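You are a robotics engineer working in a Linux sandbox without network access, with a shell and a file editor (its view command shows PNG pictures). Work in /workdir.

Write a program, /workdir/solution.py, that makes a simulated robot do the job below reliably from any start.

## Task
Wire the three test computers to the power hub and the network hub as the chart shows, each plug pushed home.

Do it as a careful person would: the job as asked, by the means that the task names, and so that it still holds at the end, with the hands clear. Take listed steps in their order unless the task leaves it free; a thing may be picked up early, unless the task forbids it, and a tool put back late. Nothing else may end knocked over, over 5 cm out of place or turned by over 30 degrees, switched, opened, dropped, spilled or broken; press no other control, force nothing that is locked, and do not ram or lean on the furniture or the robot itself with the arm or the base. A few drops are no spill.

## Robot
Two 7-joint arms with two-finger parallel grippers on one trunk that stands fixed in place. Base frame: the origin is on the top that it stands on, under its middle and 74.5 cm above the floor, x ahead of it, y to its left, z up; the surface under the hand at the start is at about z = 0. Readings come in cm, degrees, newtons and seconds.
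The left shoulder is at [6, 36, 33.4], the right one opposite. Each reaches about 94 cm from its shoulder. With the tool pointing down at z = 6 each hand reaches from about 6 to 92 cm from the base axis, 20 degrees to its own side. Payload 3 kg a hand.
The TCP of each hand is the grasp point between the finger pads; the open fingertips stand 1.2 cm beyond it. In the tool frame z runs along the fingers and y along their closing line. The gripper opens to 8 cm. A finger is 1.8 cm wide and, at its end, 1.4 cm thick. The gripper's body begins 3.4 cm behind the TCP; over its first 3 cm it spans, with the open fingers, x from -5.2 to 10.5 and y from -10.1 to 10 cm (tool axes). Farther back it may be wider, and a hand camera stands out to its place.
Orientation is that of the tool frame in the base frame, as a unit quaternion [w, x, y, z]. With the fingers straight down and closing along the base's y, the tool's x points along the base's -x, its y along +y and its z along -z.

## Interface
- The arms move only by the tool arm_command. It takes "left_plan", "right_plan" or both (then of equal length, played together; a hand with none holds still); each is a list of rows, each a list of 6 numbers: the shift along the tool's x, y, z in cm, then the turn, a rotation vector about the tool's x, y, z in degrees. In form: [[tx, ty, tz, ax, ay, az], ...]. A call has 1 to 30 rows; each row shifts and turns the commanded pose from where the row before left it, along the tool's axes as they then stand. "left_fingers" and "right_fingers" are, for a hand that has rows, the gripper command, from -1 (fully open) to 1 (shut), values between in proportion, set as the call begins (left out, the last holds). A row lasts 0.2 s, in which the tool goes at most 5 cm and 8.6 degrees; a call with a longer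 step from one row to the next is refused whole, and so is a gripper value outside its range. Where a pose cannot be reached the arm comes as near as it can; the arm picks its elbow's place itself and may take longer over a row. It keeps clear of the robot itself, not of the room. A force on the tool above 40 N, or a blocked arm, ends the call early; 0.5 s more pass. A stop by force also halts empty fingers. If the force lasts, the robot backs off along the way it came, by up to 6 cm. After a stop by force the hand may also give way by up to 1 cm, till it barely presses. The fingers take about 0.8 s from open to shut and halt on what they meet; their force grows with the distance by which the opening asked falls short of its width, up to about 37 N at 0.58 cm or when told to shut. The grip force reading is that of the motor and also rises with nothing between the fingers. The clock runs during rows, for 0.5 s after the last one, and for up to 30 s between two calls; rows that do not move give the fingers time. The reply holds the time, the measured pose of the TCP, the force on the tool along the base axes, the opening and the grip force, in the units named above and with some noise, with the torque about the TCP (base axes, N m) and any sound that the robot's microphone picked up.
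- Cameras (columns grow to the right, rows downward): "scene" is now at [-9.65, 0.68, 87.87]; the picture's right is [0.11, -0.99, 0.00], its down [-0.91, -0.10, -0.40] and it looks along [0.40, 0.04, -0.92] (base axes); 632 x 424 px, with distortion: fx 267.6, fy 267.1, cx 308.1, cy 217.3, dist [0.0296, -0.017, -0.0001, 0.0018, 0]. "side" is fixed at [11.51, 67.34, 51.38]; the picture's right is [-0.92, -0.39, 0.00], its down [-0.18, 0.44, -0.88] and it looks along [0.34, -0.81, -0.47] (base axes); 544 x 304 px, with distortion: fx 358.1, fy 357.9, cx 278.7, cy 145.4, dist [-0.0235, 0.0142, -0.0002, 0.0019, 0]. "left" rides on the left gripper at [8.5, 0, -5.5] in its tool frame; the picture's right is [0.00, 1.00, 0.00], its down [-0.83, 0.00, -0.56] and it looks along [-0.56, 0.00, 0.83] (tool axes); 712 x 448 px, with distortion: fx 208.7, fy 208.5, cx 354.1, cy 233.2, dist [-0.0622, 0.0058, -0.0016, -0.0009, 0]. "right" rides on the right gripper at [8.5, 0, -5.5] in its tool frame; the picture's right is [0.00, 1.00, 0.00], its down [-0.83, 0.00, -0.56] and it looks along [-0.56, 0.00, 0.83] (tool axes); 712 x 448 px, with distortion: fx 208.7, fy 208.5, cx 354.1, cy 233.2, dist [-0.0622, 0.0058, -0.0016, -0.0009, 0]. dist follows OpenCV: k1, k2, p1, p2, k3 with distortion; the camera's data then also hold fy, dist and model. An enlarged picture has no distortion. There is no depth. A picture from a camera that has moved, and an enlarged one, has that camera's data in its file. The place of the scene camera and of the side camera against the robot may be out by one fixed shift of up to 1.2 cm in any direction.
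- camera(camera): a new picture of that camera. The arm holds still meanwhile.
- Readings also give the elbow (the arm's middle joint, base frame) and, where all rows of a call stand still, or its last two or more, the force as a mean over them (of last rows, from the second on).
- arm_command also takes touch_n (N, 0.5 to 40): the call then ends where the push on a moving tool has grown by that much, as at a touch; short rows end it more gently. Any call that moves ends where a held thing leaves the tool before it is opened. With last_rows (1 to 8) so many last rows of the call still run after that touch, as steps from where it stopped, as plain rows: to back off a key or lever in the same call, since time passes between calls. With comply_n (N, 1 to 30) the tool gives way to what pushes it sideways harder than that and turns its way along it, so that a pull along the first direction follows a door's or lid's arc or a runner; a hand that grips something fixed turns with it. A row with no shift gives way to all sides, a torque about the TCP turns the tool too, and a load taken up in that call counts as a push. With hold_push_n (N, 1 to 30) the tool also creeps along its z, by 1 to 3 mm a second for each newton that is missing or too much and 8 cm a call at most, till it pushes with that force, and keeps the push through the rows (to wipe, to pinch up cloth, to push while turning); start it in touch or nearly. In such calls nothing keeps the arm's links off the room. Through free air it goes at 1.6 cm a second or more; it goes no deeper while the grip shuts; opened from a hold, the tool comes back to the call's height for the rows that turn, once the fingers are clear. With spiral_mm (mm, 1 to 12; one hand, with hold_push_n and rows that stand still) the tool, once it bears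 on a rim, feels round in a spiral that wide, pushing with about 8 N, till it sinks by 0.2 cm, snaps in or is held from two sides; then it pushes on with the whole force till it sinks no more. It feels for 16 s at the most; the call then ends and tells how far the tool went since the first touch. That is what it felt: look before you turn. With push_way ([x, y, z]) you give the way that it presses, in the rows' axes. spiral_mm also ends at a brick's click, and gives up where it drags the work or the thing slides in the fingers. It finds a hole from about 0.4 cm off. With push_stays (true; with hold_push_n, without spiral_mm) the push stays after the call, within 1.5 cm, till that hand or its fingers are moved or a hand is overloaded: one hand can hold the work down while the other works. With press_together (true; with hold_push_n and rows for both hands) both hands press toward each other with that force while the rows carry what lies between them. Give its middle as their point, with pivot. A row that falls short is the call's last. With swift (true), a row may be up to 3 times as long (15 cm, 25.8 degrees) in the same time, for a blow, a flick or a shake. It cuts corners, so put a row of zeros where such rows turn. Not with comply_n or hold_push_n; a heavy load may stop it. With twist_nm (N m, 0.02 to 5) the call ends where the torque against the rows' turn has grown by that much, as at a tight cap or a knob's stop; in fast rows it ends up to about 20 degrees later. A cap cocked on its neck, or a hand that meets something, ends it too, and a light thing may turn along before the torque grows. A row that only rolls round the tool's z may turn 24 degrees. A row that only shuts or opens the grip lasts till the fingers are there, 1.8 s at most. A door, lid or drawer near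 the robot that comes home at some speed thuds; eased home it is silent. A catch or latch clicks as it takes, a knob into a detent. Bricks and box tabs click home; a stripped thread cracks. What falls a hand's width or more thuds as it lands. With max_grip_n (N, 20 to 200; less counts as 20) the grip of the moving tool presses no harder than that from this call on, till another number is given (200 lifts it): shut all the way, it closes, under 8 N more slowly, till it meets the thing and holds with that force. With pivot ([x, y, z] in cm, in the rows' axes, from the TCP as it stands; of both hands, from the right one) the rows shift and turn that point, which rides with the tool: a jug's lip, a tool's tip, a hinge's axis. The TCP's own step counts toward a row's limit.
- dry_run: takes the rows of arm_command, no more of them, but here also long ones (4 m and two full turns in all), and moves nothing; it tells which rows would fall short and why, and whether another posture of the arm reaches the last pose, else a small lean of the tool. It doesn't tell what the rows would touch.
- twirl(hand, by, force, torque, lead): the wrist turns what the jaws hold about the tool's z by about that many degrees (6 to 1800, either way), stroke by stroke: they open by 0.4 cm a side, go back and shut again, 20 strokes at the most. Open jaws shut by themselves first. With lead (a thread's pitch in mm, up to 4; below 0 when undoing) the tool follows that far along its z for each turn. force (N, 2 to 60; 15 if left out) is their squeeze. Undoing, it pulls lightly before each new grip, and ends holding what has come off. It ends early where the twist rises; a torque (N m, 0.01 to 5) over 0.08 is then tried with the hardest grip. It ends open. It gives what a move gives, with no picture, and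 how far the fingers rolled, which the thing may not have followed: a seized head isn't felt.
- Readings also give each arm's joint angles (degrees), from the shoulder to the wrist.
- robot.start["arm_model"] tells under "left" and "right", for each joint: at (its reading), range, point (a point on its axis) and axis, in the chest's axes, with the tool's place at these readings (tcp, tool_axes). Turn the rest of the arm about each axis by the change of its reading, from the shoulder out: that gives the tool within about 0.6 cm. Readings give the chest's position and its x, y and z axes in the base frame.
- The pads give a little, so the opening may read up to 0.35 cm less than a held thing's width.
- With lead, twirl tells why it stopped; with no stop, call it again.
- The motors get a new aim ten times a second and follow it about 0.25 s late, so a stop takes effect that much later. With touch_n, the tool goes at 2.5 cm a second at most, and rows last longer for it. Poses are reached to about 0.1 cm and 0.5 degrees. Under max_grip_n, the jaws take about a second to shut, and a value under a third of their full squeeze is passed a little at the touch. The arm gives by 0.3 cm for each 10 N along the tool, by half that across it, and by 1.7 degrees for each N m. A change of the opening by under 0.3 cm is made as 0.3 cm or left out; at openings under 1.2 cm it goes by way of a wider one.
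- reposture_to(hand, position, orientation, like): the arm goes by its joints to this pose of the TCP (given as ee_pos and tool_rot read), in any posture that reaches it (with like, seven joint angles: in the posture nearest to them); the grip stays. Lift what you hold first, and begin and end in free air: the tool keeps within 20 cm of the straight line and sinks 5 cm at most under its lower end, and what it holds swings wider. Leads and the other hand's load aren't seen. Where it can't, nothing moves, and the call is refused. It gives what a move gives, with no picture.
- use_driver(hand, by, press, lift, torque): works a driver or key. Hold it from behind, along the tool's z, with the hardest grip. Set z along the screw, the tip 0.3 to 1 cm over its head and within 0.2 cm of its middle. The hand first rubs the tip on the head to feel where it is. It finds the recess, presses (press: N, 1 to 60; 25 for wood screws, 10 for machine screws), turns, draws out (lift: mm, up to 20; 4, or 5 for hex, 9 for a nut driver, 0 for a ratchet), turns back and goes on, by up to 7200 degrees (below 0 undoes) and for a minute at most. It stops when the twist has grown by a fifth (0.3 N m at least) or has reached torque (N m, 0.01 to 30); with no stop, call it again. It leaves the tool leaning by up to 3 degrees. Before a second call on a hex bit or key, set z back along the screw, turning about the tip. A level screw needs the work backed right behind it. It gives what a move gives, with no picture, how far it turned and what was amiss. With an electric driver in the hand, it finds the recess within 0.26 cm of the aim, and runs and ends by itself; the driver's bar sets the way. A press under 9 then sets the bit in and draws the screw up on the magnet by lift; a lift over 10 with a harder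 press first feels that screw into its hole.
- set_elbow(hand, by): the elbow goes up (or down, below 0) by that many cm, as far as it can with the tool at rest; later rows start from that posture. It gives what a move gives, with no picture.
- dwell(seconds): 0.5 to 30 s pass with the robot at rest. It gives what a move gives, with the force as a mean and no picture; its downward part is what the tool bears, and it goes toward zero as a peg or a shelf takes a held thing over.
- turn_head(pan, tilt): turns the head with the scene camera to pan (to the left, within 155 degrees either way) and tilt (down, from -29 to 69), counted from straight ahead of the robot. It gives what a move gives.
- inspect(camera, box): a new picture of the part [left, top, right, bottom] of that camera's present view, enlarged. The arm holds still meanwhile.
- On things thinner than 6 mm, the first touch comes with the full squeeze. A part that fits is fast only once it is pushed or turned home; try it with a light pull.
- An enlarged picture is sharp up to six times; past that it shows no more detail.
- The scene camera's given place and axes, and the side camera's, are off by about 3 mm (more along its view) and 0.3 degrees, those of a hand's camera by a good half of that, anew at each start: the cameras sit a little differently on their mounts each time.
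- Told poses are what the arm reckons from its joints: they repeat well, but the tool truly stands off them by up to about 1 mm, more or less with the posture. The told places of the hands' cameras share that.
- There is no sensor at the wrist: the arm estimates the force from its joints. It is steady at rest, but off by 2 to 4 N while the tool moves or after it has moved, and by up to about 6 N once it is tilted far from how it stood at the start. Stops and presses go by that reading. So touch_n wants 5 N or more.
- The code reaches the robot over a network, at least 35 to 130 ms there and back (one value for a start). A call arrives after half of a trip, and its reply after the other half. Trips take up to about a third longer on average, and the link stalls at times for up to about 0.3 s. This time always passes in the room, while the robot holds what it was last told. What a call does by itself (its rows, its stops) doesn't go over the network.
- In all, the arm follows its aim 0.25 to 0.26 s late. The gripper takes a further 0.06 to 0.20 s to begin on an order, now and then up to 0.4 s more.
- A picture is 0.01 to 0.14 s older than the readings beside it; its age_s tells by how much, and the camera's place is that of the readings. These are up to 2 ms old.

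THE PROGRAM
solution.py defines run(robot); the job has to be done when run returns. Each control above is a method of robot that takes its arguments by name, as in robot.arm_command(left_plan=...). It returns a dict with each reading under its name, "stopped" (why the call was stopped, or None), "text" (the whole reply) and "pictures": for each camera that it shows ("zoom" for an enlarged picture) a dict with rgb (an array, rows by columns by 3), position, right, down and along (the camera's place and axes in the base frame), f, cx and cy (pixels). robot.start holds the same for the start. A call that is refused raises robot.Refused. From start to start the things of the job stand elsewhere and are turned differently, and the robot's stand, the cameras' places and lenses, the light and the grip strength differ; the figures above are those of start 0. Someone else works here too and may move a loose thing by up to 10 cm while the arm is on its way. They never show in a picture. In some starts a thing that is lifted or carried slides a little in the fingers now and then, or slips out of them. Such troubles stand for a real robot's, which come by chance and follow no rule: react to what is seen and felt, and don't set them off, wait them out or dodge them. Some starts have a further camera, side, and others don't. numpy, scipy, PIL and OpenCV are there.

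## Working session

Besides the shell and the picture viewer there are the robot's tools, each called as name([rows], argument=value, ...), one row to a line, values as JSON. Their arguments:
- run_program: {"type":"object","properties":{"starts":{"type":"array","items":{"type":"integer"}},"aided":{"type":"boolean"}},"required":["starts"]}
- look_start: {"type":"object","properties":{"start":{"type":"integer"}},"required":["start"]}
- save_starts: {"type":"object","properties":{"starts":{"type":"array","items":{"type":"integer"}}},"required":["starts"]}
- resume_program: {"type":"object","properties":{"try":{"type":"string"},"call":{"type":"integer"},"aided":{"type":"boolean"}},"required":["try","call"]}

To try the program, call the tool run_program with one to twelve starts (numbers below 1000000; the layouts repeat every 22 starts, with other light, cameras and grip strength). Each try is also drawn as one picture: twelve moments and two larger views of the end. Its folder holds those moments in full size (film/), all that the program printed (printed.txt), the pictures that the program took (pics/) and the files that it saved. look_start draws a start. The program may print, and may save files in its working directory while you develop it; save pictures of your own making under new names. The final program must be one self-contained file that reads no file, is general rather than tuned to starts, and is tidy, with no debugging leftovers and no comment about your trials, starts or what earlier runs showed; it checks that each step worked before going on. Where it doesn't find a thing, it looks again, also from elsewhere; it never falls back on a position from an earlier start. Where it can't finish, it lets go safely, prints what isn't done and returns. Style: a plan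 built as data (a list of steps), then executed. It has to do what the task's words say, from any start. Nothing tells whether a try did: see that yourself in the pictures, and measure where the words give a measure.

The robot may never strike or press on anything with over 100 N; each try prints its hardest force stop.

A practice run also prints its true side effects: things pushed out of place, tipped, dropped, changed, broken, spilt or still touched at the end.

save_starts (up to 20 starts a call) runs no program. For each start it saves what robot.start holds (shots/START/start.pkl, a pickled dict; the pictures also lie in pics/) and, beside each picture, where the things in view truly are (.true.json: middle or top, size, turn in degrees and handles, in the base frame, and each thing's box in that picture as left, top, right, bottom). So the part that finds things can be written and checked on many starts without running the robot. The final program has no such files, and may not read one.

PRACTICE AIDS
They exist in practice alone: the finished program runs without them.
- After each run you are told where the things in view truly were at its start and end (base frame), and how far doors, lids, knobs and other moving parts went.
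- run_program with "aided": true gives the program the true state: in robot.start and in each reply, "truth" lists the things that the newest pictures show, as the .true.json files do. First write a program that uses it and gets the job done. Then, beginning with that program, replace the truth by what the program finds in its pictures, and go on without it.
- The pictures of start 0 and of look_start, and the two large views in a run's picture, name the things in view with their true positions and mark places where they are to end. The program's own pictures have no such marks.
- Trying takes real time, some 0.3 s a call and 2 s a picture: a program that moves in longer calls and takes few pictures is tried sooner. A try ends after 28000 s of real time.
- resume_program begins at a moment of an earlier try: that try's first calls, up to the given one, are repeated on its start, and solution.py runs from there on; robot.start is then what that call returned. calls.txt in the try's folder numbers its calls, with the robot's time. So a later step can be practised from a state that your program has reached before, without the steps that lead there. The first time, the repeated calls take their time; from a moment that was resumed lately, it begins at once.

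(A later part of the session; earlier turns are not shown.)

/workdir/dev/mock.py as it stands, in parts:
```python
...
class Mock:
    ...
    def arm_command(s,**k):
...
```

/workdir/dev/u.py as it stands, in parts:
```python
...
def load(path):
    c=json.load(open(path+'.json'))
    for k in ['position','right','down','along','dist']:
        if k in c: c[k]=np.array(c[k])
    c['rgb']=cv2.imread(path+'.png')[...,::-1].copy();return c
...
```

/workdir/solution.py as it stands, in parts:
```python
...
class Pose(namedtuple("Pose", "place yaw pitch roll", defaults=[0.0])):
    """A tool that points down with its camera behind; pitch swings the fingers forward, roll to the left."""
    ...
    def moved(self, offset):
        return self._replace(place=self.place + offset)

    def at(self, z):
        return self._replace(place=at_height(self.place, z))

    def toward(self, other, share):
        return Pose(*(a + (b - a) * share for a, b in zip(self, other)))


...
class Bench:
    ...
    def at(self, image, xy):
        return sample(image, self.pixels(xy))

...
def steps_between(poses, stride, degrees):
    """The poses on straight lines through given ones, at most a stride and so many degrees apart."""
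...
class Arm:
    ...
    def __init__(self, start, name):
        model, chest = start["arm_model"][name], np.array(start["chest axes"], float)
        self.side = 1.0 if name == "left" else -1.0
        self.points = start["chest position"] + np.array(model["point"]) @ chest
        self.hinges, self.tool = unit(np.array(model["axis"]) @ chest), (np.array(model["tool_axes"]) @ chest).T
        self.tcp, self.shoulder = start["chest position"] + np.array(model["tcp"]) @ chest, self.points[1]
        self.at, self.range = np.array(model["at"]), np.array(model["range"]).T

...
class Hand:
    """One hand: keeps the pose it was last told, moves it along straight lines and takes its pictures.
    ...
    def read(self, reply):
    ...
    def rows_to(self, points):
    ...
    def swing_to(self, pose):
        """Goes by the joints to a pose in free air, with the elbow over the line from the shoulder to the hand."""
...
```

```bash
cd /workdir; cat dev/parts/40_leads.py; cat dev/b.py
```

```text
# ------------------------------------------------------------------ the leads on the bench

Shape = namedtuple("Shape", "width height tip widest")
SHAPES = {"flat": Shape(1.55, 0.9, 0.9, 1.64), "round": Shape(1.08, 1.08, 0.92, 1.38), "patch": Shape(1.4, 1.2, 1.3, 1.48)}
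BODY, RELIEF, CABLE, CABLE_LENGTH = 2.6, 1.0, 0.39, 32.0
TAIL, FLAT_FROM, TRACED = BODY / 2 + RELIEF, 1.25, 22.0


def grown(image, pixels):
    size = 2 * int(round(pixels)) + 1
    return cv2.dilate(image, cv2.getStructuringElement(cv2.MORPH_ELLIPSE, (size, size)))


def lead_maps(shade, step):
    """How much of each pixel is a lead of each colour, from its colour as a share of the bare bench's.

    A shadow keeps the bench's tint, while black plastic lacks its blue.
    """
    red, green, blue = np.moveaxis(shade, -1, 0)
    warmth = (red - blue) / np.clip(shade.mean(-1), 0.6, 1.0)
    warm = smoothstep(warmth, 0.55, 1.2) * smoothstep(blue, 1.2, 1.0)
    golden = smoothstep((green - blue) / np.maximum(red - blue, 0.1), 0.3, 0.5)
    dark = smoothstep(3 * (red - blue) + 1 - blue, 0.45, 0.85) * smoothstep(blue, 0.95, 0.8)
    return {"red": warm * (1 - golden), "yellow": warm * golden, "blue": smoothstep(-warmth, 0.2, 0.5),
            "black": dark * (1 - grown(warm, 0.2 / step))}


class Bench:
    """The bench from above, from pictures taken at one place.

    maps tells where each colour of lead lies; likely is half filled in where a lead may be hidden.
    """

    HEIGHT = 0.5

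    def __init__(self, views, rig, middle, half, step=0.1):
        self.eye, self.rig, self.step = views[0].eye, rig, step
        self.axes = turn(rig[3])
        self.corner = at_height(middle, self.HEIGHT) + self.axes @ [half[0], half[1], 0.0]
        shape = tuple(int(2 * side / step) for side in half)
        self.rgb, self.seen = np.zeros((*shape, 3), np.float32), np.zeros(shape, bool)
        corners = on_rig(rig, block([-0.8, 12.0], [-RIG_HALF - 0.4, RIG_HALF + 0.4], np.array([0.0, BOX_TOP]) - SOCKET_Z))
        outline = cv2.convexHull(np.int32(self.pixels(np.array([self.apparent(corner) for corner in corners]))))
        open_bench = cv2.fillConvexPoly(np.ones(shape, np.uint8), outline, 0) > 0
        for view in views:
            rgb, seen = flatten(view, self.corner, -self.axes[:, 0], -self.axes[:, 1], shape, step)
            seen &= open_bench
            fresh = seen & ~self.seen
            self.rgb[fresh] = (rgb / self.bare_colour(rgb, seen))[fresh]
            self.seen |= seen
        self.rgb[~self.seen] = 1.0
        self.maps = lead_maps(cv2.GaussianBlur(self.rgb, (0, 0), 0.06 / step), step)
        self.likely = {colour: np.maximum(share, 0.5 * np.maximum(grown(self.others(colour), 0.2 / step), ~self.seen))
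                       for colour, share in self.maps.items()}

    def plugs(self):
        return [plug for colour in self.maps for plug in find_plugs(self, colour, 10)]

    def others(self, colour):
        return np.clip(sum(share for name, share in self.maps.items() if name != colour), 0, 1)

    def bare_colour(self, rgb, seen):
        """The colour that the bare bench would have at each pixel."""
        tint = np.log(rgb[..., 2] + 4) - np.log(rgb[..., 0] + 4)
        bare = seen & (np.abs(tint - np.median(tint[seen])) < 0.12)
        colour = np.median(rgb[bare], 0)
        for width, darkest in ((5.0, 0.5), (2.0, 0.8)):
            weight = (bare & (rgb[..., 1] > darkest * colour[..., 1])).astype(np.float32)
            sums = np.dstack([rgb * weight[..., None] + 1e-3 * colour, weight + 1e-3]).astype(np.float32)
            for _ in range(2):
                sums = cv2.blur(sums, (int(2.4 * width / self.step),) * 2)
            colour = sums[..., :3] / sums[..., 3:]
        return colour

    def places(self, rows, columns):
        return self.corner - self.step * (rows[..., None] * self.axes[:, 0] + columns[..., None] * self.axes[:, 1])

    def pixels(self, xy):
        return ((self.corner[:2] - xy) @ self.axes[:2, :2] / self.step)[..., ::-1]

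    def at(self, image, xy):
        return sample(image, self.pixels(xy))

    def stroke(self, line, width):
        """A map that is 1 along a line and 0 elsewhere."""
        corners = np.round(self.pixels(line)).astype(np.int32)
        return cv2.polylines(np.zeros(self.seen.shape, np.float32), [corners], False, 1.0, round(width / self.step))

    def apparent(self, point):
        """Where on the map a point above the bench shows."""
        return (self.eye + (point - self.eye) * (self.eye[2] - self.HEIGHT) / (self.eye[2] - point[2]))[:2]


class Plug:
    """A plug as it lies: the middle of its body, its heading, and its cable from the relief on.

    One with no score is not seen itself, but taken to lie where its cable ends. One that is pinned has its cable
    under that of its partner.
    """

    def __init__(self, colour, xy, yaw, score=1.0, width=0.0, socket=None):
        self.colour, self.xy, self.yaw, self.score, self.width, self.socket = colour, xy, yaw, score, width, socket
        self.kind = socket.kind if socket else "patch" if colour != "black" else "flat" if width > FLAT_FROM else "round"
        self.cable = np.zeros((0, 2))
        self.partner, self.pinned = None, False

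    @property
    def tail(self):
        return self.xy - TAIL * heading(self.yaw)[:2]

    @property
    def half(self):
        """Points every half cm from the plug's middle to that of its lead."""
        return np.concatenate([np.linspace(self.xy, self.tail, 5, endpoint=False), self.cable[:len(self.cable) // 2 + 1][:33]])


def patch_of(xs, ys):
    return np.array([(x, y) for x in xs for y in ys], float)


def spun(points, yaws):
    """Points given along and across a heading, turned to each of several headings."""
    cos, sin = np.cos(np.radians(yaws))[..., None], np.sin(np.radians(yaws))[..., None]
    return np.stack([cos * points[:, 0] - sin * points[:, 1], sin * points[:, 0] + cos * points[:, 1]], -1)


def plug_match(bench, colour, xy, yaws):
    """How well a plug fits at each place and heading: a body and a cable, with bare bench round them."""
    own, likely = bench.maps[colour], bench.likely[colour]
    round_it = np.maximum(own, np.float32(0.4) * ~bench.seen)
    body = patch_of(np.linspace(-1.15, 1.15, 7), np.linspace(-0.4, 0.4, 3))
    zones = [(likely, body, 1.0), (own, body, 0.3),
             (likely, patch_of(np.linspace(-3.3, -1.5, 6), [0.0]), 0.45),
             (own, patch_of([-1.75, -2.1, -2.5], [-0.75, -0.55, 0.55, 0.75]), -0.45),
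             (own, patch_of(np.linspace(-1.0, 1.0, 4), [-1.25, -0.95, 0.95, 1.25]), -0.35),
             (round_it, patch_of([2.7, 3.1, 3.5], np.linspace(-0.6, 0.6, 5)), -0.6),
             (own, patch_of([1.6, 2.0], [-0.5, 0.5]), -0.1)]
    return sum(weight * bench.at(image, xy[:, None, None] + spun(zone, yaws)).mean(-1)
               for image, zone, weight in zones) - 0.75


def plug_width(bench, colour, xy, yaw):
    """The width of a plug's body, less what its sides add in a slanting view."""
    grid = patch_of(np.linspace(-0.9, 0.9, 7), np.arange(-1.3, 1.31, 0.05))
    filled = np.percentile(bench.at(bench.likely[colour], xy + spun(grid, np.array(yaw))).reshape(7, -1), 30, axis=0)
    runs, _ = ndimage.label(filled > 0.55)
    slant = abs((xy - bench.eye[:2]) @ heading(yaw + 90)[:2]) / bench.eye[2]
    return 0.05 * (runs == max(runs[len(runs) // 2], 1)).sum() - 0.55 * slant


def find_plugs(bench, colour, most):
    """Likely plugs of a colour, best first."""
    thick = cv2.blur(bench.maps[colour], (int(0.8 / bench.step),) * 2)
    stride = int(round(0.2 / bench.step))
    rows, columns = np.nonzero(thick[::stride, ::stride] > 0.68)
    if not len(rows):
        return []
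    keep = np.argsort(-thick[rows * stride, columns * stride], kind="stable")[:6000]
    xy, yaws = bench.places(rows[keep] * stride, columns[keep] * stride)[:, :2], np.arange(-180.0, 180.0, 7.5)
    match = plug_match(bench, colour, xy, yaws)
    plugs = []
    while len(plugs) < most and match.max() > 0.3:
        spot, way = np.unravel_index(np.argmax(match), match.shape)
        near, turns = xy[spot] + patch_of(*[np.linspace(-0.3, 0.3, 9)] * 2), yaws[way] + np.linspace(-9, 9, 9)
        fine = plug_match(bench, colour, near, turns)
        weight = np.exp((fine - fine.max()) / 0.015)
        place, yaw = weight.sum(1) @ near / weight.sum(), float(wrap(weight.sum(0) @ turns / weight.sum()))
        plugs.append(Plug(colour, place, yaw, float(fine.max()), plug_width(bench, colour, place, yaw)))
        along, across = ((xy - place) @ turn(yaw)[:2, :2]).T
        match[(np.abs(along) < 2.2) & (np.abs(across) < 0.8)] = -1
    return plugs


def follow_cable(bench, ridge, plug, length, goals=()):
    """Follows the cable from a plug, keeping many smooth courses alive.

    Returns the likeliest course, and for each of the goals that one arrives at, (cost, course).
    """
    stride, bends = 0.5, np.arange(-24.0, 24.1, 3.0)
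    starts = patch_of(np.linspace(-0.2, 0.2, 5), np.arange(-12.0, 12.1, 3.0))
    courses = (plug.tail + starts[:, :1] * heading(plug.yaw + 90)[:2])[:, None]
    way, bend, cost = plug.yaw + 180 + starts[:, 1], np.zeros(len(starts)), 0.002 * starts[:, 1] ** 2
    arrivals = {}
    for step in range(1, int(length / stride) + 1):
        ways = way[:, None] + bends
        ends = courses[:, -1:] + spun(np.array([[stride, 0.0]]), ways)[..., 0, :]
        costs = (cost[:, None] + 1 - bench.at(ridge, ends)
                 + 0.1 * (bends / 15) ** 2 + 0.06 * ((bends - bend[:, None]) / 6) ** 2).ravel()
        ways, ends = ways.ravel(), ends.reshape(-1, 2)
        order = np.argsort(costs)
        cells = (np.column_stack([ends / 0.12, wrap(ways) / 5]).round() @ [1e7, 1e3, 1.0])[order]
        order = order[np.sort(np.unique(cells, return_index=True)[1])]
        blocks = (ends[order] // 1.5) @ [1e3, 1.0]
        grouped = np.argsort(blocks, kind="stable")
        rank = np.arange(len(order)) - np.searchsorted(blocks[grouped], blocks[grouped])
        order = order[np.sort(grouped[rank < 50])][:600]
        courses = np.concatenate([courses[order // len(bends)], ends[order, None]], 1)
        way, bend, cost = ways[order], bends[order % len(bends)], costs[order]
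        for goal in goals if step * stride > CABLE_LENGTH - 7 else ():
            total = (cost / step * CABLE_LENGTH / stride + ((step * stride - CABLE_LENGTH) / 1.5) ** 2
                     + ((courses[:, -1] - goal.tail) ** 2).sum(1) / 0.5 ** 2 + (wrap(way - goal.yaw) / 20) ** 2)
            if total.min() < arrivals.get(goal, (np.inf,))[0]:
                arrivals[goal] = (float(total.min()), courses[np.argmin(total)])
    return courses[0], arrivals


def ridge_of(bench, colour):
    """A map that is 1 along the middle of the cables of a colour; the black ones show thinner."""
    lying = 1.15 * bench.likely[colour] + 0.5 * (colour == "black") * bench.maps[colour]
    return np.clip(cv2.GaussianBlur(lying, (0, 0), 0.12 / bench.step), 0, 1)


def seated_plug(bench, socket, colour):
    """The plug in a socket, as it shows on a map."""
    tail = bench.apparent(on_rig(bench.rig, [-BODY - RELIEF, socket.y, 0.0]))
    return Plug(colour, tail + TAIL * heading(bench.rig[3])[:2], bench.rig[3], socket=socket)


def closed_loop(rig, wire, course):
    """The outline that a wire along a course encloses together with the rig."""
    first, last = on_rig(rig, [[5.0, socket.y, 0.0] for socket in wire.sockets])[:, :2]
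    return np.array([first, *course, last])


def likely_loop(rig, wire):
    """Roughly where a wire will hang once both its plugs are in."""
    a, b = (socket.y for socket in wire.sockets)
    across = np.cos(np.linspace(0, np.pi, 60))
    depth = BODY + RELIEF + np.sqrt((0.45 * CABLE_LENGTH) ** 2 - ((a - b) / 2) ** 2) * (1 - across ** 2) ** 0.85
    local = np.stack([-depth, (a + b) / 2 + (a - b) / 2 * across, 0 * depth], 1)
    return closed_loop(rig, wire, on_rig(rig, local)[:, :2])


def traced_loop(bench, wire):
    """Where a wire with both plugs in hangs; it sags from the height of its sockets to the bench."""
    ridge, (a, b) = ridge_of(bench, wire.colour), (seated_plug(bench, socket, wire.colour) for socket in wire.sockets)
    cost, course = follow_cable(bench, ridge, a, CABLE_LENGTH + 4, [b])[1][b]
    back_cost, back_course = follow_cable(bench, ridge, b, CABLE_LENGTH + 4, [a])[1][a]
    if min(cost, back_cost) > 2 * TRACED:
        return likely_loop(bench.rig, wire)
    course, eye = course if cost < back_cost else back_course[::-1], bench.eye
    above = (SOCKET_Z - bench.HEIGHT) * np.cos(np.linspace(0, np.pi, len(course))) ** 2
    return closed_loop(bench.rig, wire, course + (eye[:2] - course) * (above / (eye[2] - bench.HEIGHT))[:, None])


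def within(loops, points):
    """How far the innermost of some points lies within one of some loops; negative if all lie outside."""
    return max((cv2.pointPolygonTest(np.float32(loop), (float(x), float(y)), True) for loop in loops for x, y in points),
               default=-np.inf)


def pair_worth(a, b, cost):
    """How strongly two plugs belong to one lead: by their looks, the cable between them and its folded shape."""
    worth = sum(20 * (min(plug.score, 0.9) - 0.45) - 12 * max(0.8 - plug.width, 0) * (not plug.socket)
                for plug in (a, b)) - 0.5 * cost
    apart = np.linalg.norm(a.xy - b.xy) * (not b.socket)
    if a.colour == "black":
        unlike = (a.width - FLAT_FROM) * (-1 if b.kind == "flat" else 1) + 0.2 if b.socket else abs(a.width - b.width)
        worth -= 5 * smoothstep(unlike, 0.25, 0.0) + 0.4 * np.clip(apart - 5.5, 0, 5)
    return worth - max(apart - 22, 0)


def find_leads(bench, colour, count, anchors, taken):
    """Up to count leads of a colour that have a loose end, each as a pair of plugs.

    anchors are the sockets that hold one end of such a lead, taken are all sockets that hold a plug.
    """
    seated = [seated_plug(bench, socket, colour) for socket in taken]
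    plugs = [plug for plug in find_plugs(bench, colour, 2 * count + 4)
             if plug.score > 0.45 and depth_of(bench.rig, plug.xy) < 30
             and all(np.linalg.norm(plug.xy - other.xy) > 1.5 for other in seated)]
    plugs += [plug for plug in seated if plug.socket in anchors]
    ridge, links = ridge_of(bench, colour), {}
    for plug in plugs:
        plug.cable, arrivals = follow_cable(bench, ridge, plug, CABLE_LENGTH + 3, [p for p in plugs if p is not plug])
        for other, (cost, course) in arrivals.items():
            if cost < links.get((plug, other), (TRACED,))[0]:
                links[plug, other], links[other, plug] = (cost, course), (cost, course[::-1])
    pairs = {(a, b): pair_worth(a, b, links.get((a, b), (TRACED,))[0]) for a, b in itertools.combinations(plugs, 2)
             if not a.socket and ((a, b) in links or count == 1 or not b.socket)}
    pairs = {pair: worth for pair, worth in pairs.items() if worth > 0}
    choices = [leads for size in range(count + 1) for leads in itertools.combinations(pairs, size)
               if len({plug for pair in leads for plug in pair}) == 2 * size
               and sum(not b.socket for _, b in leads) <= count - len(anchors)]
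    leads = list(max(choices, key=lambda leads: sum(pairs[pair] for pair in leads)))
    for a, b in leads:
        if (a, b) in links:
            a.cable, b.cable = links[a, b][1], links[b, a][1]
    for plug in sorted(plugs, key=lambda plug: -plug.score - bool(plug.socket)):
        wanted = plug.socket or plug.score > 0.7 and sum(not b.socket for _, b in leads) < count - len(anchors)
        if wanted and all(plug not in lead for lead in leads) and bench.at(ridge, plug.cable[:50]).mean() > 0.7:
            leads.append((unseen_partner(plug), plug))
    for a, b in leads:
        a.partner, b.partner = b, a
        for crossing in crossings(bench, [a], [b]):
            (a if crossing.under else b).pinned |= bool(crossing.behind < 13)
    return leads


def unseen_partner(plug):
    """The plug that must lie at the far end of another one's cable."""
    cable = plug.cable[int(2 * CABLE_LENGTH) - 2::-1]
    yaw = yaw_of(cable[0] - cable[3])
    partner = Plug(plug.colour, cable[0] + TAIL * heading(yaw)[:2], yaw, 0.0, 2 * FLAT_FROM - plug.width)
    partner.cable = cable
    return partner


def middle_of(lead):
    return (lead[0].xy + lead[1].xy) / 2


def point_on(line, index):
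    return np.stack([np.interp(index, np.arange(len(line)), part) for part in line.T], -1)


def unevenness(bench, line, index, half):
    """How much the shade changes along the middle of a cable, within some cm of a point on it."""
    along, line = np.linspace(-1, 1, 31), ndimage.gaussian_filter1d(line, 0.8, axis=0, mode="nearest")
    points, ahead, behind = (point_on(line, index + 2 * half * along + step) for step in (0, 1, -1))
    bows = block(np.linspace(-0.18, 0.18, 13), np.linspace(-0.12, 0.12, 7), np.linspace(-0.08, 0.08, 5))
    offsets = bows @ [along ** 0, along, along ** 2 - 1 / 3] + np.array([-0.05, 0.0, 0.05])[:, None, None]
    shades = np.log(bench.at(bench.rgb, points + offsets[..., None] * unit(ahead - behind)[:, ::-1] * [1, -1]) + 0.05)
    return signal.detrend(shades, axis=2).std(2).mean((0, 2)).min()


Crossing = namedtuple("Crossing", "plug behind under")


def crossings(bench, lead, other):
    """Where another lead crosses a lead: behind which plug, how far, and whether the lead passes under it.

    The upper cable is the one whose shade goes on unbroken.
    """
    found = []
    for plug, neighbour in itertools.product(lead, other):
        lines = plug.half, neighbour.half
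        own, theirs = (line @ [1, 1j] for line in lines)
        steps, their_steps, gaps = np.diff(own)[:, None], np.diff(theirs), theirs[:-1] - own[:-1, None]
        sines = (steps.conj() * their_steps).imag + 1e-9
        shares = np.stack([(gaps.conj() * way).imag / sines for way in (their_steps, steps)])
        for at in np.argwhere(((shares >= 0) & (shares < 1)).all(0)):
            half = min(0.105 / abs(sines[tuple(at)]), 1.3)
            rough = [unevenness(bench, line, index, half) for line, index in zip(lines, at + shares[:, at[0], at[1]])]
            found.append(Crossing(plug, at[0] / 2, rough[0] > rough[1]))
    return found


def refine_plug(bench, plug):
    """A plug found again on a closer map, or None if it no longer lies there."""
    near, turns = plug.xy + patch_of(*[np.linspace(-0.9, 0.9, 19)] * 2), plug.yaw + np.linspace(-20, 20, 17)
    match = plug_match(bench, plug.colour, near, turns)
    if match.max() < 0.35:
        return None
    weight = np.exp((match - match.max()) / 0.02)
    xy, yaw = weight.sum(1) @ near / weight.sum(), float(wrap(weight.sum(0) @ turns / weight.sum()))
    close = Plug(plug.colour, xy, yaw, float(match.max()), plug_width(bench, plug.colour, xy, yaw))
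    ridge = ridge_of(bench, plug.colour) * (0.6 + 0.4 * bench.stroke(plug.cable + xy - plug.xy, 1.8))
    close.cable, close.partner = follow_cable(bench, ridge, close, 14.0)[0], plug.partner
    return close


def still_there(bench, plug, behind):
    """Whether a fresh map has the lead where the fingers are about to take it."""
    at = int(round(2 * (behind - TAIL)))
    body = plug.xy + np.outer(np.linspace(-3, 1, 9), heading(plug.yaw)[:2])
    line = plug.cable[max(at - 3, 0):at + 4] if at > 0 else body
    return bench.at(grown(bench.maps[plug.colour], 0.3 / bench.step), line).mean() > 0.6
import sys;sys.path.insert(0,'/workdir/dev')
from v1 import *
def bench(run,n):
    vs,rig,middle,half,step,truth=pickle.load(open(f'/workdir/runs/{run}/b{n:02d}.pkl','rb'))
    V=[]
    for e in vs:
        v=View.__new__(View);v.__dict__.update(e);v.rgb=cv2.imdecode(e['rgb'],1).astype(np.float32);V.append(v)
    b=Bench(V,rig,middle,half,step);b.views=V;b.truth=truth;return b
def tag(im,s):
    cv2.putText(im,str(s),(5,18),0,0.6,(0,255,255),2);return im
if __name__=='__main__':
    run=sys.argv[1];ims=[]
    for a in sys.argv[2:]:
        n=int(a.rstrip('m'));b=bench(run,n)
        if a.endswith('m'): ims.append(tag(show(b),a))
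        else:
            for v in b.views: ims.append(tag(cv2.rotate(bgr(v),cv2.ROTATE_180),a))
    mont(ims,'/workdir/tmp/a.png',2)
```

```bash
cd /workdir; ls runs/036_start128 | grep -v pkl; sed -n '283,291p;346,356p' runs/036_start128/calls.txt | cut -c1-400; python - <<'E'
import pickle
s=pickle.load(open('shots/18/start.pkl','rb'))
m=s['arm_model']['left'];print(m['range']);print(m['at'])
for l in range(22):
    s=pickle.load(open(f'shots/{l}/start.pkl','rb'));print(l,s['chest position'],s['arm_model']['left']['point'][1], list(s['pictures']))
E
```

```text
calls.txt
film
film.png
log.txt
pics
printed.txt
solution.py
283 477.4 s arm_command
284 480.1 s arm_command
285 480.9 s arm_command
286 482.4 s arm_command
287 484.0 s arm_command
288 484.9 s arm_command
289 486.3 s arm_command
290 494.8 s arm_command
291 497.1 s arm_command
346 599.4 s arm_command
347 600.9 s arm_command
348 602.5 s arm_command
349 603.4 s arm_command
350 604.8 s arm_command
351 605.5 s arm_command
352 606.3 s arm_command
353 607.0 s arm_command
354 607.8 s arm_command
355 610.3 s reposture_to
356 613.0 s arm_command
[[-164.0, 164.0], [-99.0, 99.0], [-164.0, 164.0], [6.0, 174.0], [-164.0, 164.0], [-33.0, 179.0], [-209.0, 119.0]]
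[28.5, 9.98, 4.79, 114.5, -0.85, 55.59, 33.85]
0 [-0.0, -0.0, 33.38] [6.0, 36.0, 0.0] ['scene', 'right', 'left', 'side']
1 [-0.01, 0.01, 33.4] [6.0, 36.0, 0.0] ['scene', 'right', 'left', 'side']
2 [-0.01, -0.0, 33.41] [6.0, 36.0, 0.0] ['scene', 'right', 'left', 'side']
3 [-0.01, -0.02, 33.39] [6.0, 36.0, 0.0] ['scene', 'right', 'left', 'side']
4 [-0.01, 0.0, 33.41] [6.0, 36.0, 0.0] ['scene', 'right', 'left', 'side']
5 [-0.0, 0.01, 33.4] [6.0, 36.0, 0.0] ['scene', 'right', 'left', 'side']
6 [-0.0, 0.01, 33.41] [6.0, 36.0, 0.0] ['scene', 'right', 'left', 'side']
7 [-0.01, -0.0, 33.41] [6.0, 36.0, 0.0] ['scene', 'right', 'left', 'side']
8 [-0.01, -0.0, 33.41] [6.0, 36.0, 0.0] ['scene', 'right', 'left', 'side']
9 [0.01, -0.0, 33.4] [6.0, 36.0, 0.0] ['scene', 'right', 'left', 'side']
10 [0.0, 0.0, 33.4] [6.0, 36.0, 0.0] ['scene', 'right', 'left', 'side']
11 [-0.0, 0.01, 33.39] [6.0, 36.0, 0.0] ['scene', 'right', 'left', 'side']
12 [0.01, -0.0, 33.4] [6.0, 36.0, 0.0] ['scene', 'right', 'left', 'side']
13 [0.01, 0.02, 33.39] [6.0, 36.0, 0.0] ['scene', 'right', 'left', 'side']
14 [0.0, -0.0, 33.41] [6.0, 36.0, 0.0] ['scene', 'right', 'left', 'side']
15 [0.0, 0.02, 33.39] [6.0, 36.0, 0.0] ['scene', 'right', 'left', 'side']
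16 [-0.01, 0.01, 33.4] [6.0, 36.0, 0.0] ['scene', 'right', 'left', 'side']
17 [-0.0, 0.01, 33.39] [6.0, 36.0, 0.0] ['scene', 'right', 'left', 'side']
18 [0.01, 0.01, 33.4] [6.0, 36.0, 0.0] ['scene', 'right', 'left', 'side']
19 [0.0, 0.02, 33.41] [6.0, 36.0, 0.0] ['scene', 'right', 'left', 'side']
20 [0.01, -0.0, 33.4] [6.0, 36.0, 0.0] ['scene', 'right', 'left', 'side']
21 [0.01, 0.01, 33.41] [6.0, 36.0, 0.0] ['scene', 'right', 'left', 'side']
```

```bash
cd /workdir; cat > tmp/x1.py <<'E'


def run(robot):
    h=Hand(robot,'left',[])
    print(h.aim,h.joints, robot.start['right_elbow'],robot.start['right_ee_pos'],robot.start['left_elbow'])
    def dry(*poses):
        pts=steps_between([h.aim,*poses],3.0,8.0)[:30]
        rows,_=h.rows_to(pts)
        r=robot.dry_run(left_plan=rows)
        print(len(rows),[ (k,v) for k,v in r.items() if k not in('pictures',)])
    dry(h.aim.at(20.0))
    dry(h.aim.moved([-5,7,0]))
    dry(h.aim.moved([5,0,0]),h.aim.moved([5,0,16]))
    rows,_=h.rows_to(steps_between([h.aim,h.aim.at(20.0)],0.8,6))
    r=robot.arm_command(left_plan=rows);print(r['text'])
E
cat dev/parts/*.py tmp/x1.py > solution.py
```

```text
(no output)
```

resume_program(try="036_start128", call=350)

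```text
start 128: the program crashed; ended at 605 s after 0 calls; force stops 0; side effects: rig lead red is still touched; picture: runs/037_start128/film.png
truly, at the start (base frame, cm): power lead middle [21.7, 6.6, 0.3]; flat power plug middle [31.7, 8.3, 0.5], turned -93.0 degrees; round power plug middle [31.4, 3.7, 0.6], turned -93.0 degrees; power lead middle [17.9, -2.8, 0.3]; flat power plug middle [28.0, -3.2, 0.5], turned -106.0 degrees; round power plug middle [26.8, -7.7, 0.6], turned -106.0 degrees; power lead middle [26.4, -14.1, 0.3]; flat power plug middle [34.5, -7.5, 0.5], turned -61.0 degrees; round power plug middle [35.9, -12.0, 0.6], turned -60.0 degrees; red patch lead middle [14.6, -21.8, 0.4]; red patch plug middle [24.9, -21.9, 0.7], turned -104.0 degrees; red patch plug middle [23.9, -26.5, 0.6], turned -103.0 degrees; yellow patch lead middle [30.3, -50.0, 0.3]; yellow patch plug middle [37.0, -42.3, 0.6], turned -54.0 degrees; yellow patch plug middle [39.8, -46.0, 0.6], turned -54.0 degrees; blue patch lead middle [25.3, -21.2, 0.4]
truly, at the end (base frame, cm): power lead middle [29.8, -1.3, 2.4]; flat power plug middle [39.1, 4.6, 4.2], turned -90.0 degrees; round power plug middle [39.2, -7.2, 4.2], turned -90.0 degrees; power lead middle [30.3, -7.1, 2.1]; flat power plug middle [39.1, 1.2, 4.1], turned -89.0 degrees; round power plug middle [39.2, -15.2, 4.1], turned -90.0 degrees; power lead middle [31.2, -12.7, 2.4]; flat power plug middle [39.1, -2.2, 4.2], turned -89.0 degrees; round power plug middle [39.2, -23.2, 4.2], turned -90.0 degrees; red patch lead middle [28.8, -29.6, 1.9]; red patch plug middle [39.4, -31.8, 4.2], turned -90.0 degrees; red patch plug middle [36.6, -26.5, 0.6], turned -57.0 degrees;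 yellow patch lead middle [30.3, -50.0, 0.3]; yellow patch plug middle [37.0, -42.3, 0.6], turned -54.0 degrees; yellow patch plug middle [39.8, -46.0, 0.6], turned -54.0 degrees; blue patch lead middle [29.8, -32.1, 2.8]
Traceback (most recent call last):
  File "solution.py", line 2043, in run
    h=Hand(robot,'left',[])
  File "solution.py", line 1293, in __init__
    self.lens = robot.start["pictures"][name]
                ~~~~~~~~~~~~~~~~~~~~~~~^^^^^^
KeyError: 'left'
```

```bash
cd /workdir; cat > tmp/x1.py <<'E'


def run(robot):
    import pickle
    try: base=pickle.load(open('/workdir/shots/18/start.pkl','rb'))
    except Exception as e: print(e);base=None
    class R:
        start={**base,**{k:v for k,v in robot.start.items() if k!='pictures'}}
        def __getattr__(s,n): return getattr(robot,n)
    h=Hand(R(),'left',[])
    print(h.aim,h.joints, robot.start['right_elbow'],robot.start['right_ee_pos'],robot.start['left_elbow'])
    def dry(*poses):
        pts=steps_between([h.aim,*poses],3.0,8.0)[:30]
        rows,_=h.rows_to(pts)
        r=robot.dry_run(left_plan=rows)
        print(len(rows),[ (k,v) for k,v in r.items() if k not in('pictures',)])
    dry(h.aim.at(20.0))
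    dry(h.aim.moved([-5,7,0]))
    dry(h.aim.moved([5,0,0]),h.aim.moved([5,0,16]))
    rows,_=h.rows_to(steps_between([h.aim,h.aim.at(20.0)],0.8,6))
    r=robot.arm_command(left_plan=rows);print(r['text'])
E
cat dev/parts/*.py tmp/x1.py > solution.py; cat dev/exphead.py | head -30
```

```text
LOG=open('log.txt','w')
def log(*a): print(*[np.round(x,2) if isinstance(x,(np.ndarray,float)) else x for x in a],file=LOG,flush=True)
class Spy:
    def __init__(s,r): s.r=r;s.start=r.start;s.Refused=r.Refused;s.truth=None
    def __getattr__(s,n):
        def f(**k):
            o=getattr(s.r,n)(**k)
            if 'truth' in o: s.truth=o['truth']
            if o.get('stopped'): log('   STOP',o['stopped'])
            if o.get('heard'): log('   heard',o['heard'])
            return o
        return f
TIP={'flat':.9,'round':.95,'patch':1.3};HH={'flat':.45,'round':.55,'patch':.6};WW={'flat':1.55,'round':1.1,'patch':1.4}
def run(robot):
    robot=Spy(robot)
    H={n:Hand(robot,n) for n in('left','right')}
    v=View(robot.start['pictures']['scene'])
    X,Y=np.meshgrid(np.arange(60,30,-.25),np.arange(25,-50,-.25),indexing='ij')
    hsv=cv2.cvtColor(sample(v.rgb,v.project(np.stack([X,Y,0*X+6.2],-1))).astype(np.uint8),cv2.COLOR_RGB2HSV).astype(int)
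    m=((abs(hsv[...,0]-25)<8)&(hsv[...,1]>130)).astype(np.uint8)
    m=cv2.morphologyEx(cv2.morphologyEx(m,cv2.MORPH_CLOSE,np.ones((7,7))),cv2.MORPH_OPEN,np.ones((11,11)))
    n,l,st,ce=cv2.connectedComponentsWithStats(m);k=1+np.argmax(st[1:,4])
    rig0=np.array([60-ce[k][1]*.25-3.5,25-ce[k][0]*.25-0.3,4.1,0]);xf,y0=rig0[:2]
    park={'left':[42,max(y0+45,25),35],'right':[45,min(y0-32,-38),35]}
    for n in H: H[n].move(park[n],tool_axes())
    rigs={}
    def prep(h):
        dy=12*h.side
        h.move([xf-3,y0+dy,20],tool_axes());h.move([xf-3,y0+dy,9],rest=1)
        v=h.look([xf,y0+dy,4.6],2.5);h.shift=camera_shift(v,h.opening)
```

```bash
cd /workdir; python - <<'E'
import pickle,numpy as np
s=pickle.load(open('shots/18/start.pkl','rb'))
def cl(x):
    if isinstance(x,dict): return {k:cl(v) for k,v in x.items()}
    if isinstance(x,np.ndarray): return x.tolist()
    return x
base={k:cl(s[k]) for k in ('arm_model','chest axes','chest position')}
t=open('tmp/x1.py').read()
t=t.replace("""    import pickle
    try: base=pickle.load(open('/workdir/shots/18/start.pkl','rb'))
    except Exception as e: print(e);base=None
""","    base=%r\n    base['pictures']={'left':None,'right':None}\n"%base)
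open('tmp/x1.py','w').write(t)
E
cat dev/parts/*.py tmp/x1.py > solution.py; python -m py_compile solution.py
```

```text
(no output)
```

resume_program(try="036_start128", call=350)

```text
start 128: the program ran to its end; ended at 607 s after 4 calls; force stops 0; side effects: rig lead red is still touched; picture: runs/038_start128/film.png
truly, at the start (base frame, cm): power lead middle [21.7, 6.6, 0.3]; flat power plug middle [31.7, 8.3, 0.5], turned -93.0 degrees; round power plug middle [31.4, 3.7, 0.6], turned -93.0 degrees; power lead middle [17.9, -2.8, 0.3]; flat power plug middle [28.0, -3.2, 0.5], turned -106.0 degrees; round power plug middle [26.8, -7.7, 0.6], turned -106.0 degrees; power lead middle [26.4, -14.1, 0.3]; flat power plug middle [34.5, -7.5, 0.5], turned -61.0 degrees; round power plug middle [35.9, -12.0, 0.6], turned -60.0 degrees; red patch lead middle [14.6, -21.8, 0.4]; red patch plug middle [24.9, -21.9, 0.7], turned -104.0 degrees; red patch plug middle [23.9, -26.5, 0.6], turned -103.0 degrees; yellow patch lead middle [30.3, -50.0, 0.3]; yellow patch plug middle [37.0, -42.3, 0.6], turned -54.0 degrees; yellow patch plug middle [39.8, -46.0, 0.6], turned -54.0 degrees; blue patch lead middle [25.3, -21.2, 0.4]
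truly, at the end (base frame, cm): power lead middle [29.8, -1.3, 2.4]; flat power plug middle [39.1, 4.6, 4.2], turned -90.0 degrees; round power plug middle [39.2, -7.2, 4.2], turned -90.0 degrees; power lead middle [30.3, -7.1, 2.1]; flat power plug middle [39.1, 1.2, 4.1], turned -89.0 degrees; round power plug middle [39.2, -15.2, 4.1], turned -90.0 degrees; power lead middle [31.2, -12.7, 2.4]; flat power plug middle [39.1, -2.2, 4.2], turned -89.0 degrees; round power plug middle [39.2, -23.2, 4.2], turned -90.0 degrees; red patch lead middle [28.8, -29.5, 2.8]; red patch plug middle [39.4, -31.8, 4.2], turned -90.0 degrees; red patch plug middle [36.8, -26.7, 0.8], turned -57.0 degrees; yellow patch lead middle [30.3, -50.0, 0.3]; yellow patch plug middle [37.0, -42.3, 0.6], turned -54.0 degrees; yellow patch plug middle [39.8, -46.0, 0.6], turned -54.0 degrees; blue patch lead middle [29.7, -32.1, 3.3]
Pose(place=array([ 27.79, -30.61,   2.3 ]), yaw=np.float64(21.048976856687005), pitch=np.float64(11.846152385554175), roll=np.float64(-0.3340613508840407)) [ 84.4  53.  -12.7  86.6  -2.7  42.4  99.6] [-4.21, -35.99, 64.39] [46.03, -36.01, 73.39] [10.71, 6.2, 45.99]
6 [('stopped', None), ('text', "left hand would fall short: row 1, 2, 3, 4, 5, 6 (row 1: the arm would meet the robot's body; short by 3.0 cm and 0.0 degrees; another posture of the arm reaches the last pose)"), ('left hand would fall short', "row 1, 2, 3, 4, 5, 6 (row 1: the arm would meet the robot's body; short by 3.0 cm and 0.0 degrees; another posture of the arm reaches the last pose)")]
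3 [('stopped', None), ('text', "left hand would fall short: row 1, 2, 3 (row 1: the arm would meet the robot's body; short by 2.9 cm and 0.0 degrees; no clear posture reaches the last pose from here; it does with the tool turned by [-13.0, 6.0, -2.0] degrees about the base axes)"), ('left hand would fall short', "row 1, 2, 3 (row 1: the arm would meet the robot's body; short by 2.9 cm and 0.0 degrees; no clear posture reaches the last pose from here; it does with the tool turned by [-13.0, 6.0, -2.0] degrees about the base axes)")]
8 [('stopped', None), ('text', 'every row is in reach'), ('every row is in reach', '')]
t: 607.0
left_ee_pos: [27.81, -30.63, 3.89]
left_tool_rot: [0.102, -0.182, 0.978, 0.016]
left_wrist_force: [-0.4, -0.2, 0.6]
left_ft_torque: [0.3, -0.24, -0.15]
left_grip_width: 1.45
left_finger_force: 0.3
left_joint angles: [55.8, 53.5, 22.8, 85.2, -40.2, 51.0, 118.8]
left_elbow: [20.19, 9.5, 46.1]
left hand out of reach, approached as far as the arm can: row 3 (row 3: the arm would meet the robot's body; short by 0.8 cm and 0.0 degrees)
right_ee_pos: [46.03, -36.01, 73.38]
right_tool_rot: [0.26, -0.001, 0.965, 0.001]
right_wrist_force: [0.6, -0.5, 1.0]
right_ft_torque: [-0.11, 0.16, -0.1]
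right_grip_width: 1.98
right_finger_force: 0.0
right_joint angles: [0.1, -32.9, -0.1, 100.2, 0.1, 82.5, -0.1]
right_elbow: [-4.21, -35.99, 64.39]
left joints allow a turn about the tool's z of: [90.0, -20.0]
chest position: [0.0, -0.01, 33.39]
chest axes: [[1.0, 0.0, 0.0], [0.0, 1.0, 0.0], [0.0, 0.0, 1.0]]
head pan, tilt: [-30.9, 65.5]
```

```bash
cd /workdir; python - <<'E'
t=open('tmp/x1.py').read()
head=t[:t.index("    print(h.aim,h.joints")]
open('tmp/x1.py','w').write(head+'''    import re,pickle
    h.swing_to(Pose(np.array([36.,-12,30]),0.,-10.))
    print(h.aim,h.joints)
    out=[]
    for yaw,pitch,z,y in itertools.product((-120,-90,-60,-30,0,20,45),(-20,4,20),(1.5,8,20),(-14,-20,-26,-32,-38)):
        first=Pose(np.array([36.,y,z]),yaw,pitch)
        pts=[h.aim.toward(first,.5),first]+[first.moved([-k,0,0]) for k in range(1,29)]
        rows,place,axes=[],h.aim.place,h.aim_axes
        for p in pts:
            rows.append([float(v) for v in (*(axes.T@(p.place-place)),*Rotation.from_matrix(axes.T@p.axes).as_rotvec(degrees=True))]);place,axes=p.place,p.axes
        try: tx=robot.dry_run(left_plan=rows)['text']
        except robot.Refused as e: tx='refused '+str(e)
        out.append((yaw,pitch,z,y,tx))
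    pickle.dump((h.aim.place,tuple(h.aim[1:]),h.joints,out),open('scan.pkl','wb'))
''')
E
cat dev/parts/*.py tmp/x1.py > solution.py; python -m py_compile solution.py
```

```text
(no output)
```

resume_program(try="036_start128", call=356)

```text
start 128: the program ran to its end; ended at 629 s after 316 calls; force stops 0; side effects: none; picture: runs/039_start128/film.png
truly, at the start (base frame, cm): power lead middle [21.7, 6.6, 0.3]; flat power plug middle [31.7, 8.3, 0.5], turned -93.0 degrees; round power plug middle [31.4, 3.7, 0.6], turned -93.0 degrees; power lead middle [17.9, -2.8, 0.3]; flat power plug middle [28.0, -3.2, 0.5], turned -106.0 degrees; round power plug middle [26.8, -7.7, 0.6], turned -106.0 degrees; power lead middle [26.4, -14.1, 0.3]; flat power plug middle [34.5, -7.5, 0.5], turned -61.0 degrees; round power plug middle [35.9, -12.0, 0.6], turned -60.0 degrees; red patch lead middle [14.6, -21.8, 0.4]; red patch plug middle [24.9, -21.9, 0.7], turned -104.0 degrees; red patch plug middle [23.9, -26.5, 0.6], turned -103.0 degrees; yellow patch lead middle [30.3, -50.0, 0.3]; yellow patch plug middle [37.0, -42.3, 0.6], turned -54.0 degrees; yellow patch plug middle [39.8, -46.0, 0.6], turned -54.0 degrees; blue patch lead middle [25.3, -21.2, 0.4]
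truly, at the end (base frame, cm): power lead middle [29.8, -1.3, 2.4]; flat power plug middle [39.1, 4.6, 4.2], turned -90.0 degrees; round power plug middle [39.2, -7.2, 4.2], turned -90.0 degrees; power lead middle [30.3, -7.1, 2.1]; flat power plug middle [39.1, 1.2, 4.1], turned -89.0 degrees; round power plug middle [39.2, -15.2, 4.2], turned -90.0 degrees; power lead middle [31.2, -12.7, 2.4]; flat power plug middle [39.1, -2.2, 4.2], turned -89.0 degrees; round power plug middle [39.2, -23.2, 4.2], turned -90.0 degrees; red patch lead middle [28.9, -29.7, 1.5]; red patch plug middle [39.4, -31.8, 4.2], turned -90.0 degrees; red patch plug middle [36.6, -26.0, 0.6], turned -55.0 degrees; yellow patch lead middle [30.3, -50.0, 0.3]; yellow patch plug middle [37.0, -42.3, 0.6], turned -54.0 degrees; yellow patch plug middle [39.8, -46.0, 0.6], turned -54.0 degrees; blue patch lead middle [25.8, -33.8, 1.8]
Pose(place=array([ 36.  , -12.01,  30.04]), yaw=np.float64(0.0), pitch=np.float64(-9.984162332183278), roll=np.float64(0.0)) [ 39.3   8.2  16.9 112.4   6.5  65.5  53.2]
```

```bash
cd /workdir; cat > tmp/t16.py <<'E'
import pickle,re
place,ang,joints,out=pickle.load(open('/workdir/runs/039_start128/scan.pkl','rb'))
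import itertools
for (yaw,pitch),g in itertools.groupby(out,key=lambda o:o[:2]):
    s=''
    for z,gg in itertools.groupby(g,key=lambda o:o[2]):
        s+=' | '
        for o in gg:
            m=re.search(r'\(row (\d+): ([^;]*)',o[4])
            if not m: s+='  -- ' if 'every' in o[4] else ' ??? ';continue
            w=m[2];k='B' if 'body' in w else 'J' if 'joint' in w else 'A' if 'arm' in w and 'other' in w else 'R'
            s+=' %2d%s '%(36-(int(m[1])-2),k)
    print('%4d %3d'%(yaw,pitch),s)
print({re.sub(r'[\d.]+','#',m[1]) for o in out for m in [re.search(r'\(row \d+: ([^;]*)',o[4])] if m})
E
python tmp/t16.py
```

```text
-120 -20  |   --  17B  21B  26A  36R  |  17A  20A  22A  26A  36R  |  15A  19A  21A  25A  36R 
-120   4  |   --   --  17B  22B  25B  |   --   9A  17B  22B  25B  |   --  11A  15A  19A  21A 
-120  20  |   --   --  15B  20B  24B  |   --   --  15B  20B  24B  |   --   --  12A  17A  18A 
 -90 -20  |   --  15B  24B  36R  36R  |  14A  16A  24A  36R  36R  |  13A  19A  21A  36R  36R 
 -90   4  |   --   --  21B  25B  26B  |   --   9A  21B  25B  25B  |   --  12A  20A  23A  23A 
 -90  20  |   --   --  18B  25B  26B  |   --   --  18B  25B  26B  |   --   --  17A  21A  21A 
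 -60 -20  |   --  20B  23B  36R  36R  |   9A  19B  23B  36R  36R  |  13A  17A  18A  36R  36R 
 -60   4  |   --  16B  24B  25B  23A  |   --  16B  23B  25B  24A  |   --  19A  20A  22A  23A 
 -60  20  |  11B   --  23B  26B  25B  |   --   --  23B  26B  25B  |   --  14A  21A  22A  24A 
 -30 -20  |   --  18B  20B  36R  36R  |   --  18B  20B  19A  36R  |  11A  13A  15A  36R  36R 
 -30   4  |   --  18B  22B  22B  26B  |   --  18B  22B  23A  26B  |  13A  17A  17A  19A  23A 
 -30  20  |   --  19B  24B  24B  28B  |   --  19B  23B  23A  27B  |   --  19A  20A  22A  27A 
   0 -20  |   --  14B  19B  23B  36R  |   --  14B  17A  19A  36R  |   --   8A  18A  19A  36R 
   0   4  |   8B  16B  22B  27B  27B  |   --  16B  22B  27B  27B  |  10A  14A  17A  19A  24A 
   0  20  |  13B  18B  24B  28B  28B  |  12B  20A  24A  28B  28A  |  13A  19A  22A  25A  29A 
  20 -20  |   --  10B  21B  23B  36R  |   --  10B  16A  19A  20A  |   --  15A  18A  19A  20A 
  20   4  |  10B  12B  25B  27B  26A  |   9B  14A  25B  27B  25B  |   --  14A  17A  23A  24A 
  20  20  |  14B  15B  26B  28B  35B  |  13B  22A  26B  28B  28A  |  11B  20A  25A  29A  30A 
  45 -20  |   --  14B  21B  22B  21B  |   --   --  16A  20A  21A  |   --  15A  17A  20A  21A 
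  45   4  |  10B  20B  24B  24A  36R  |  11B  20B  24A  27A  28A  |   9B  14A  24A  27A  27A 
  45  20  |  18B  22B  25B  31B  36R  |  18A  22A  29A  32A  36R  |  15B  27A  31A  31A  36R 
{'the arm would meet the other arm', 'the arm is stretched', "the arm would meet the robot's body"}
```

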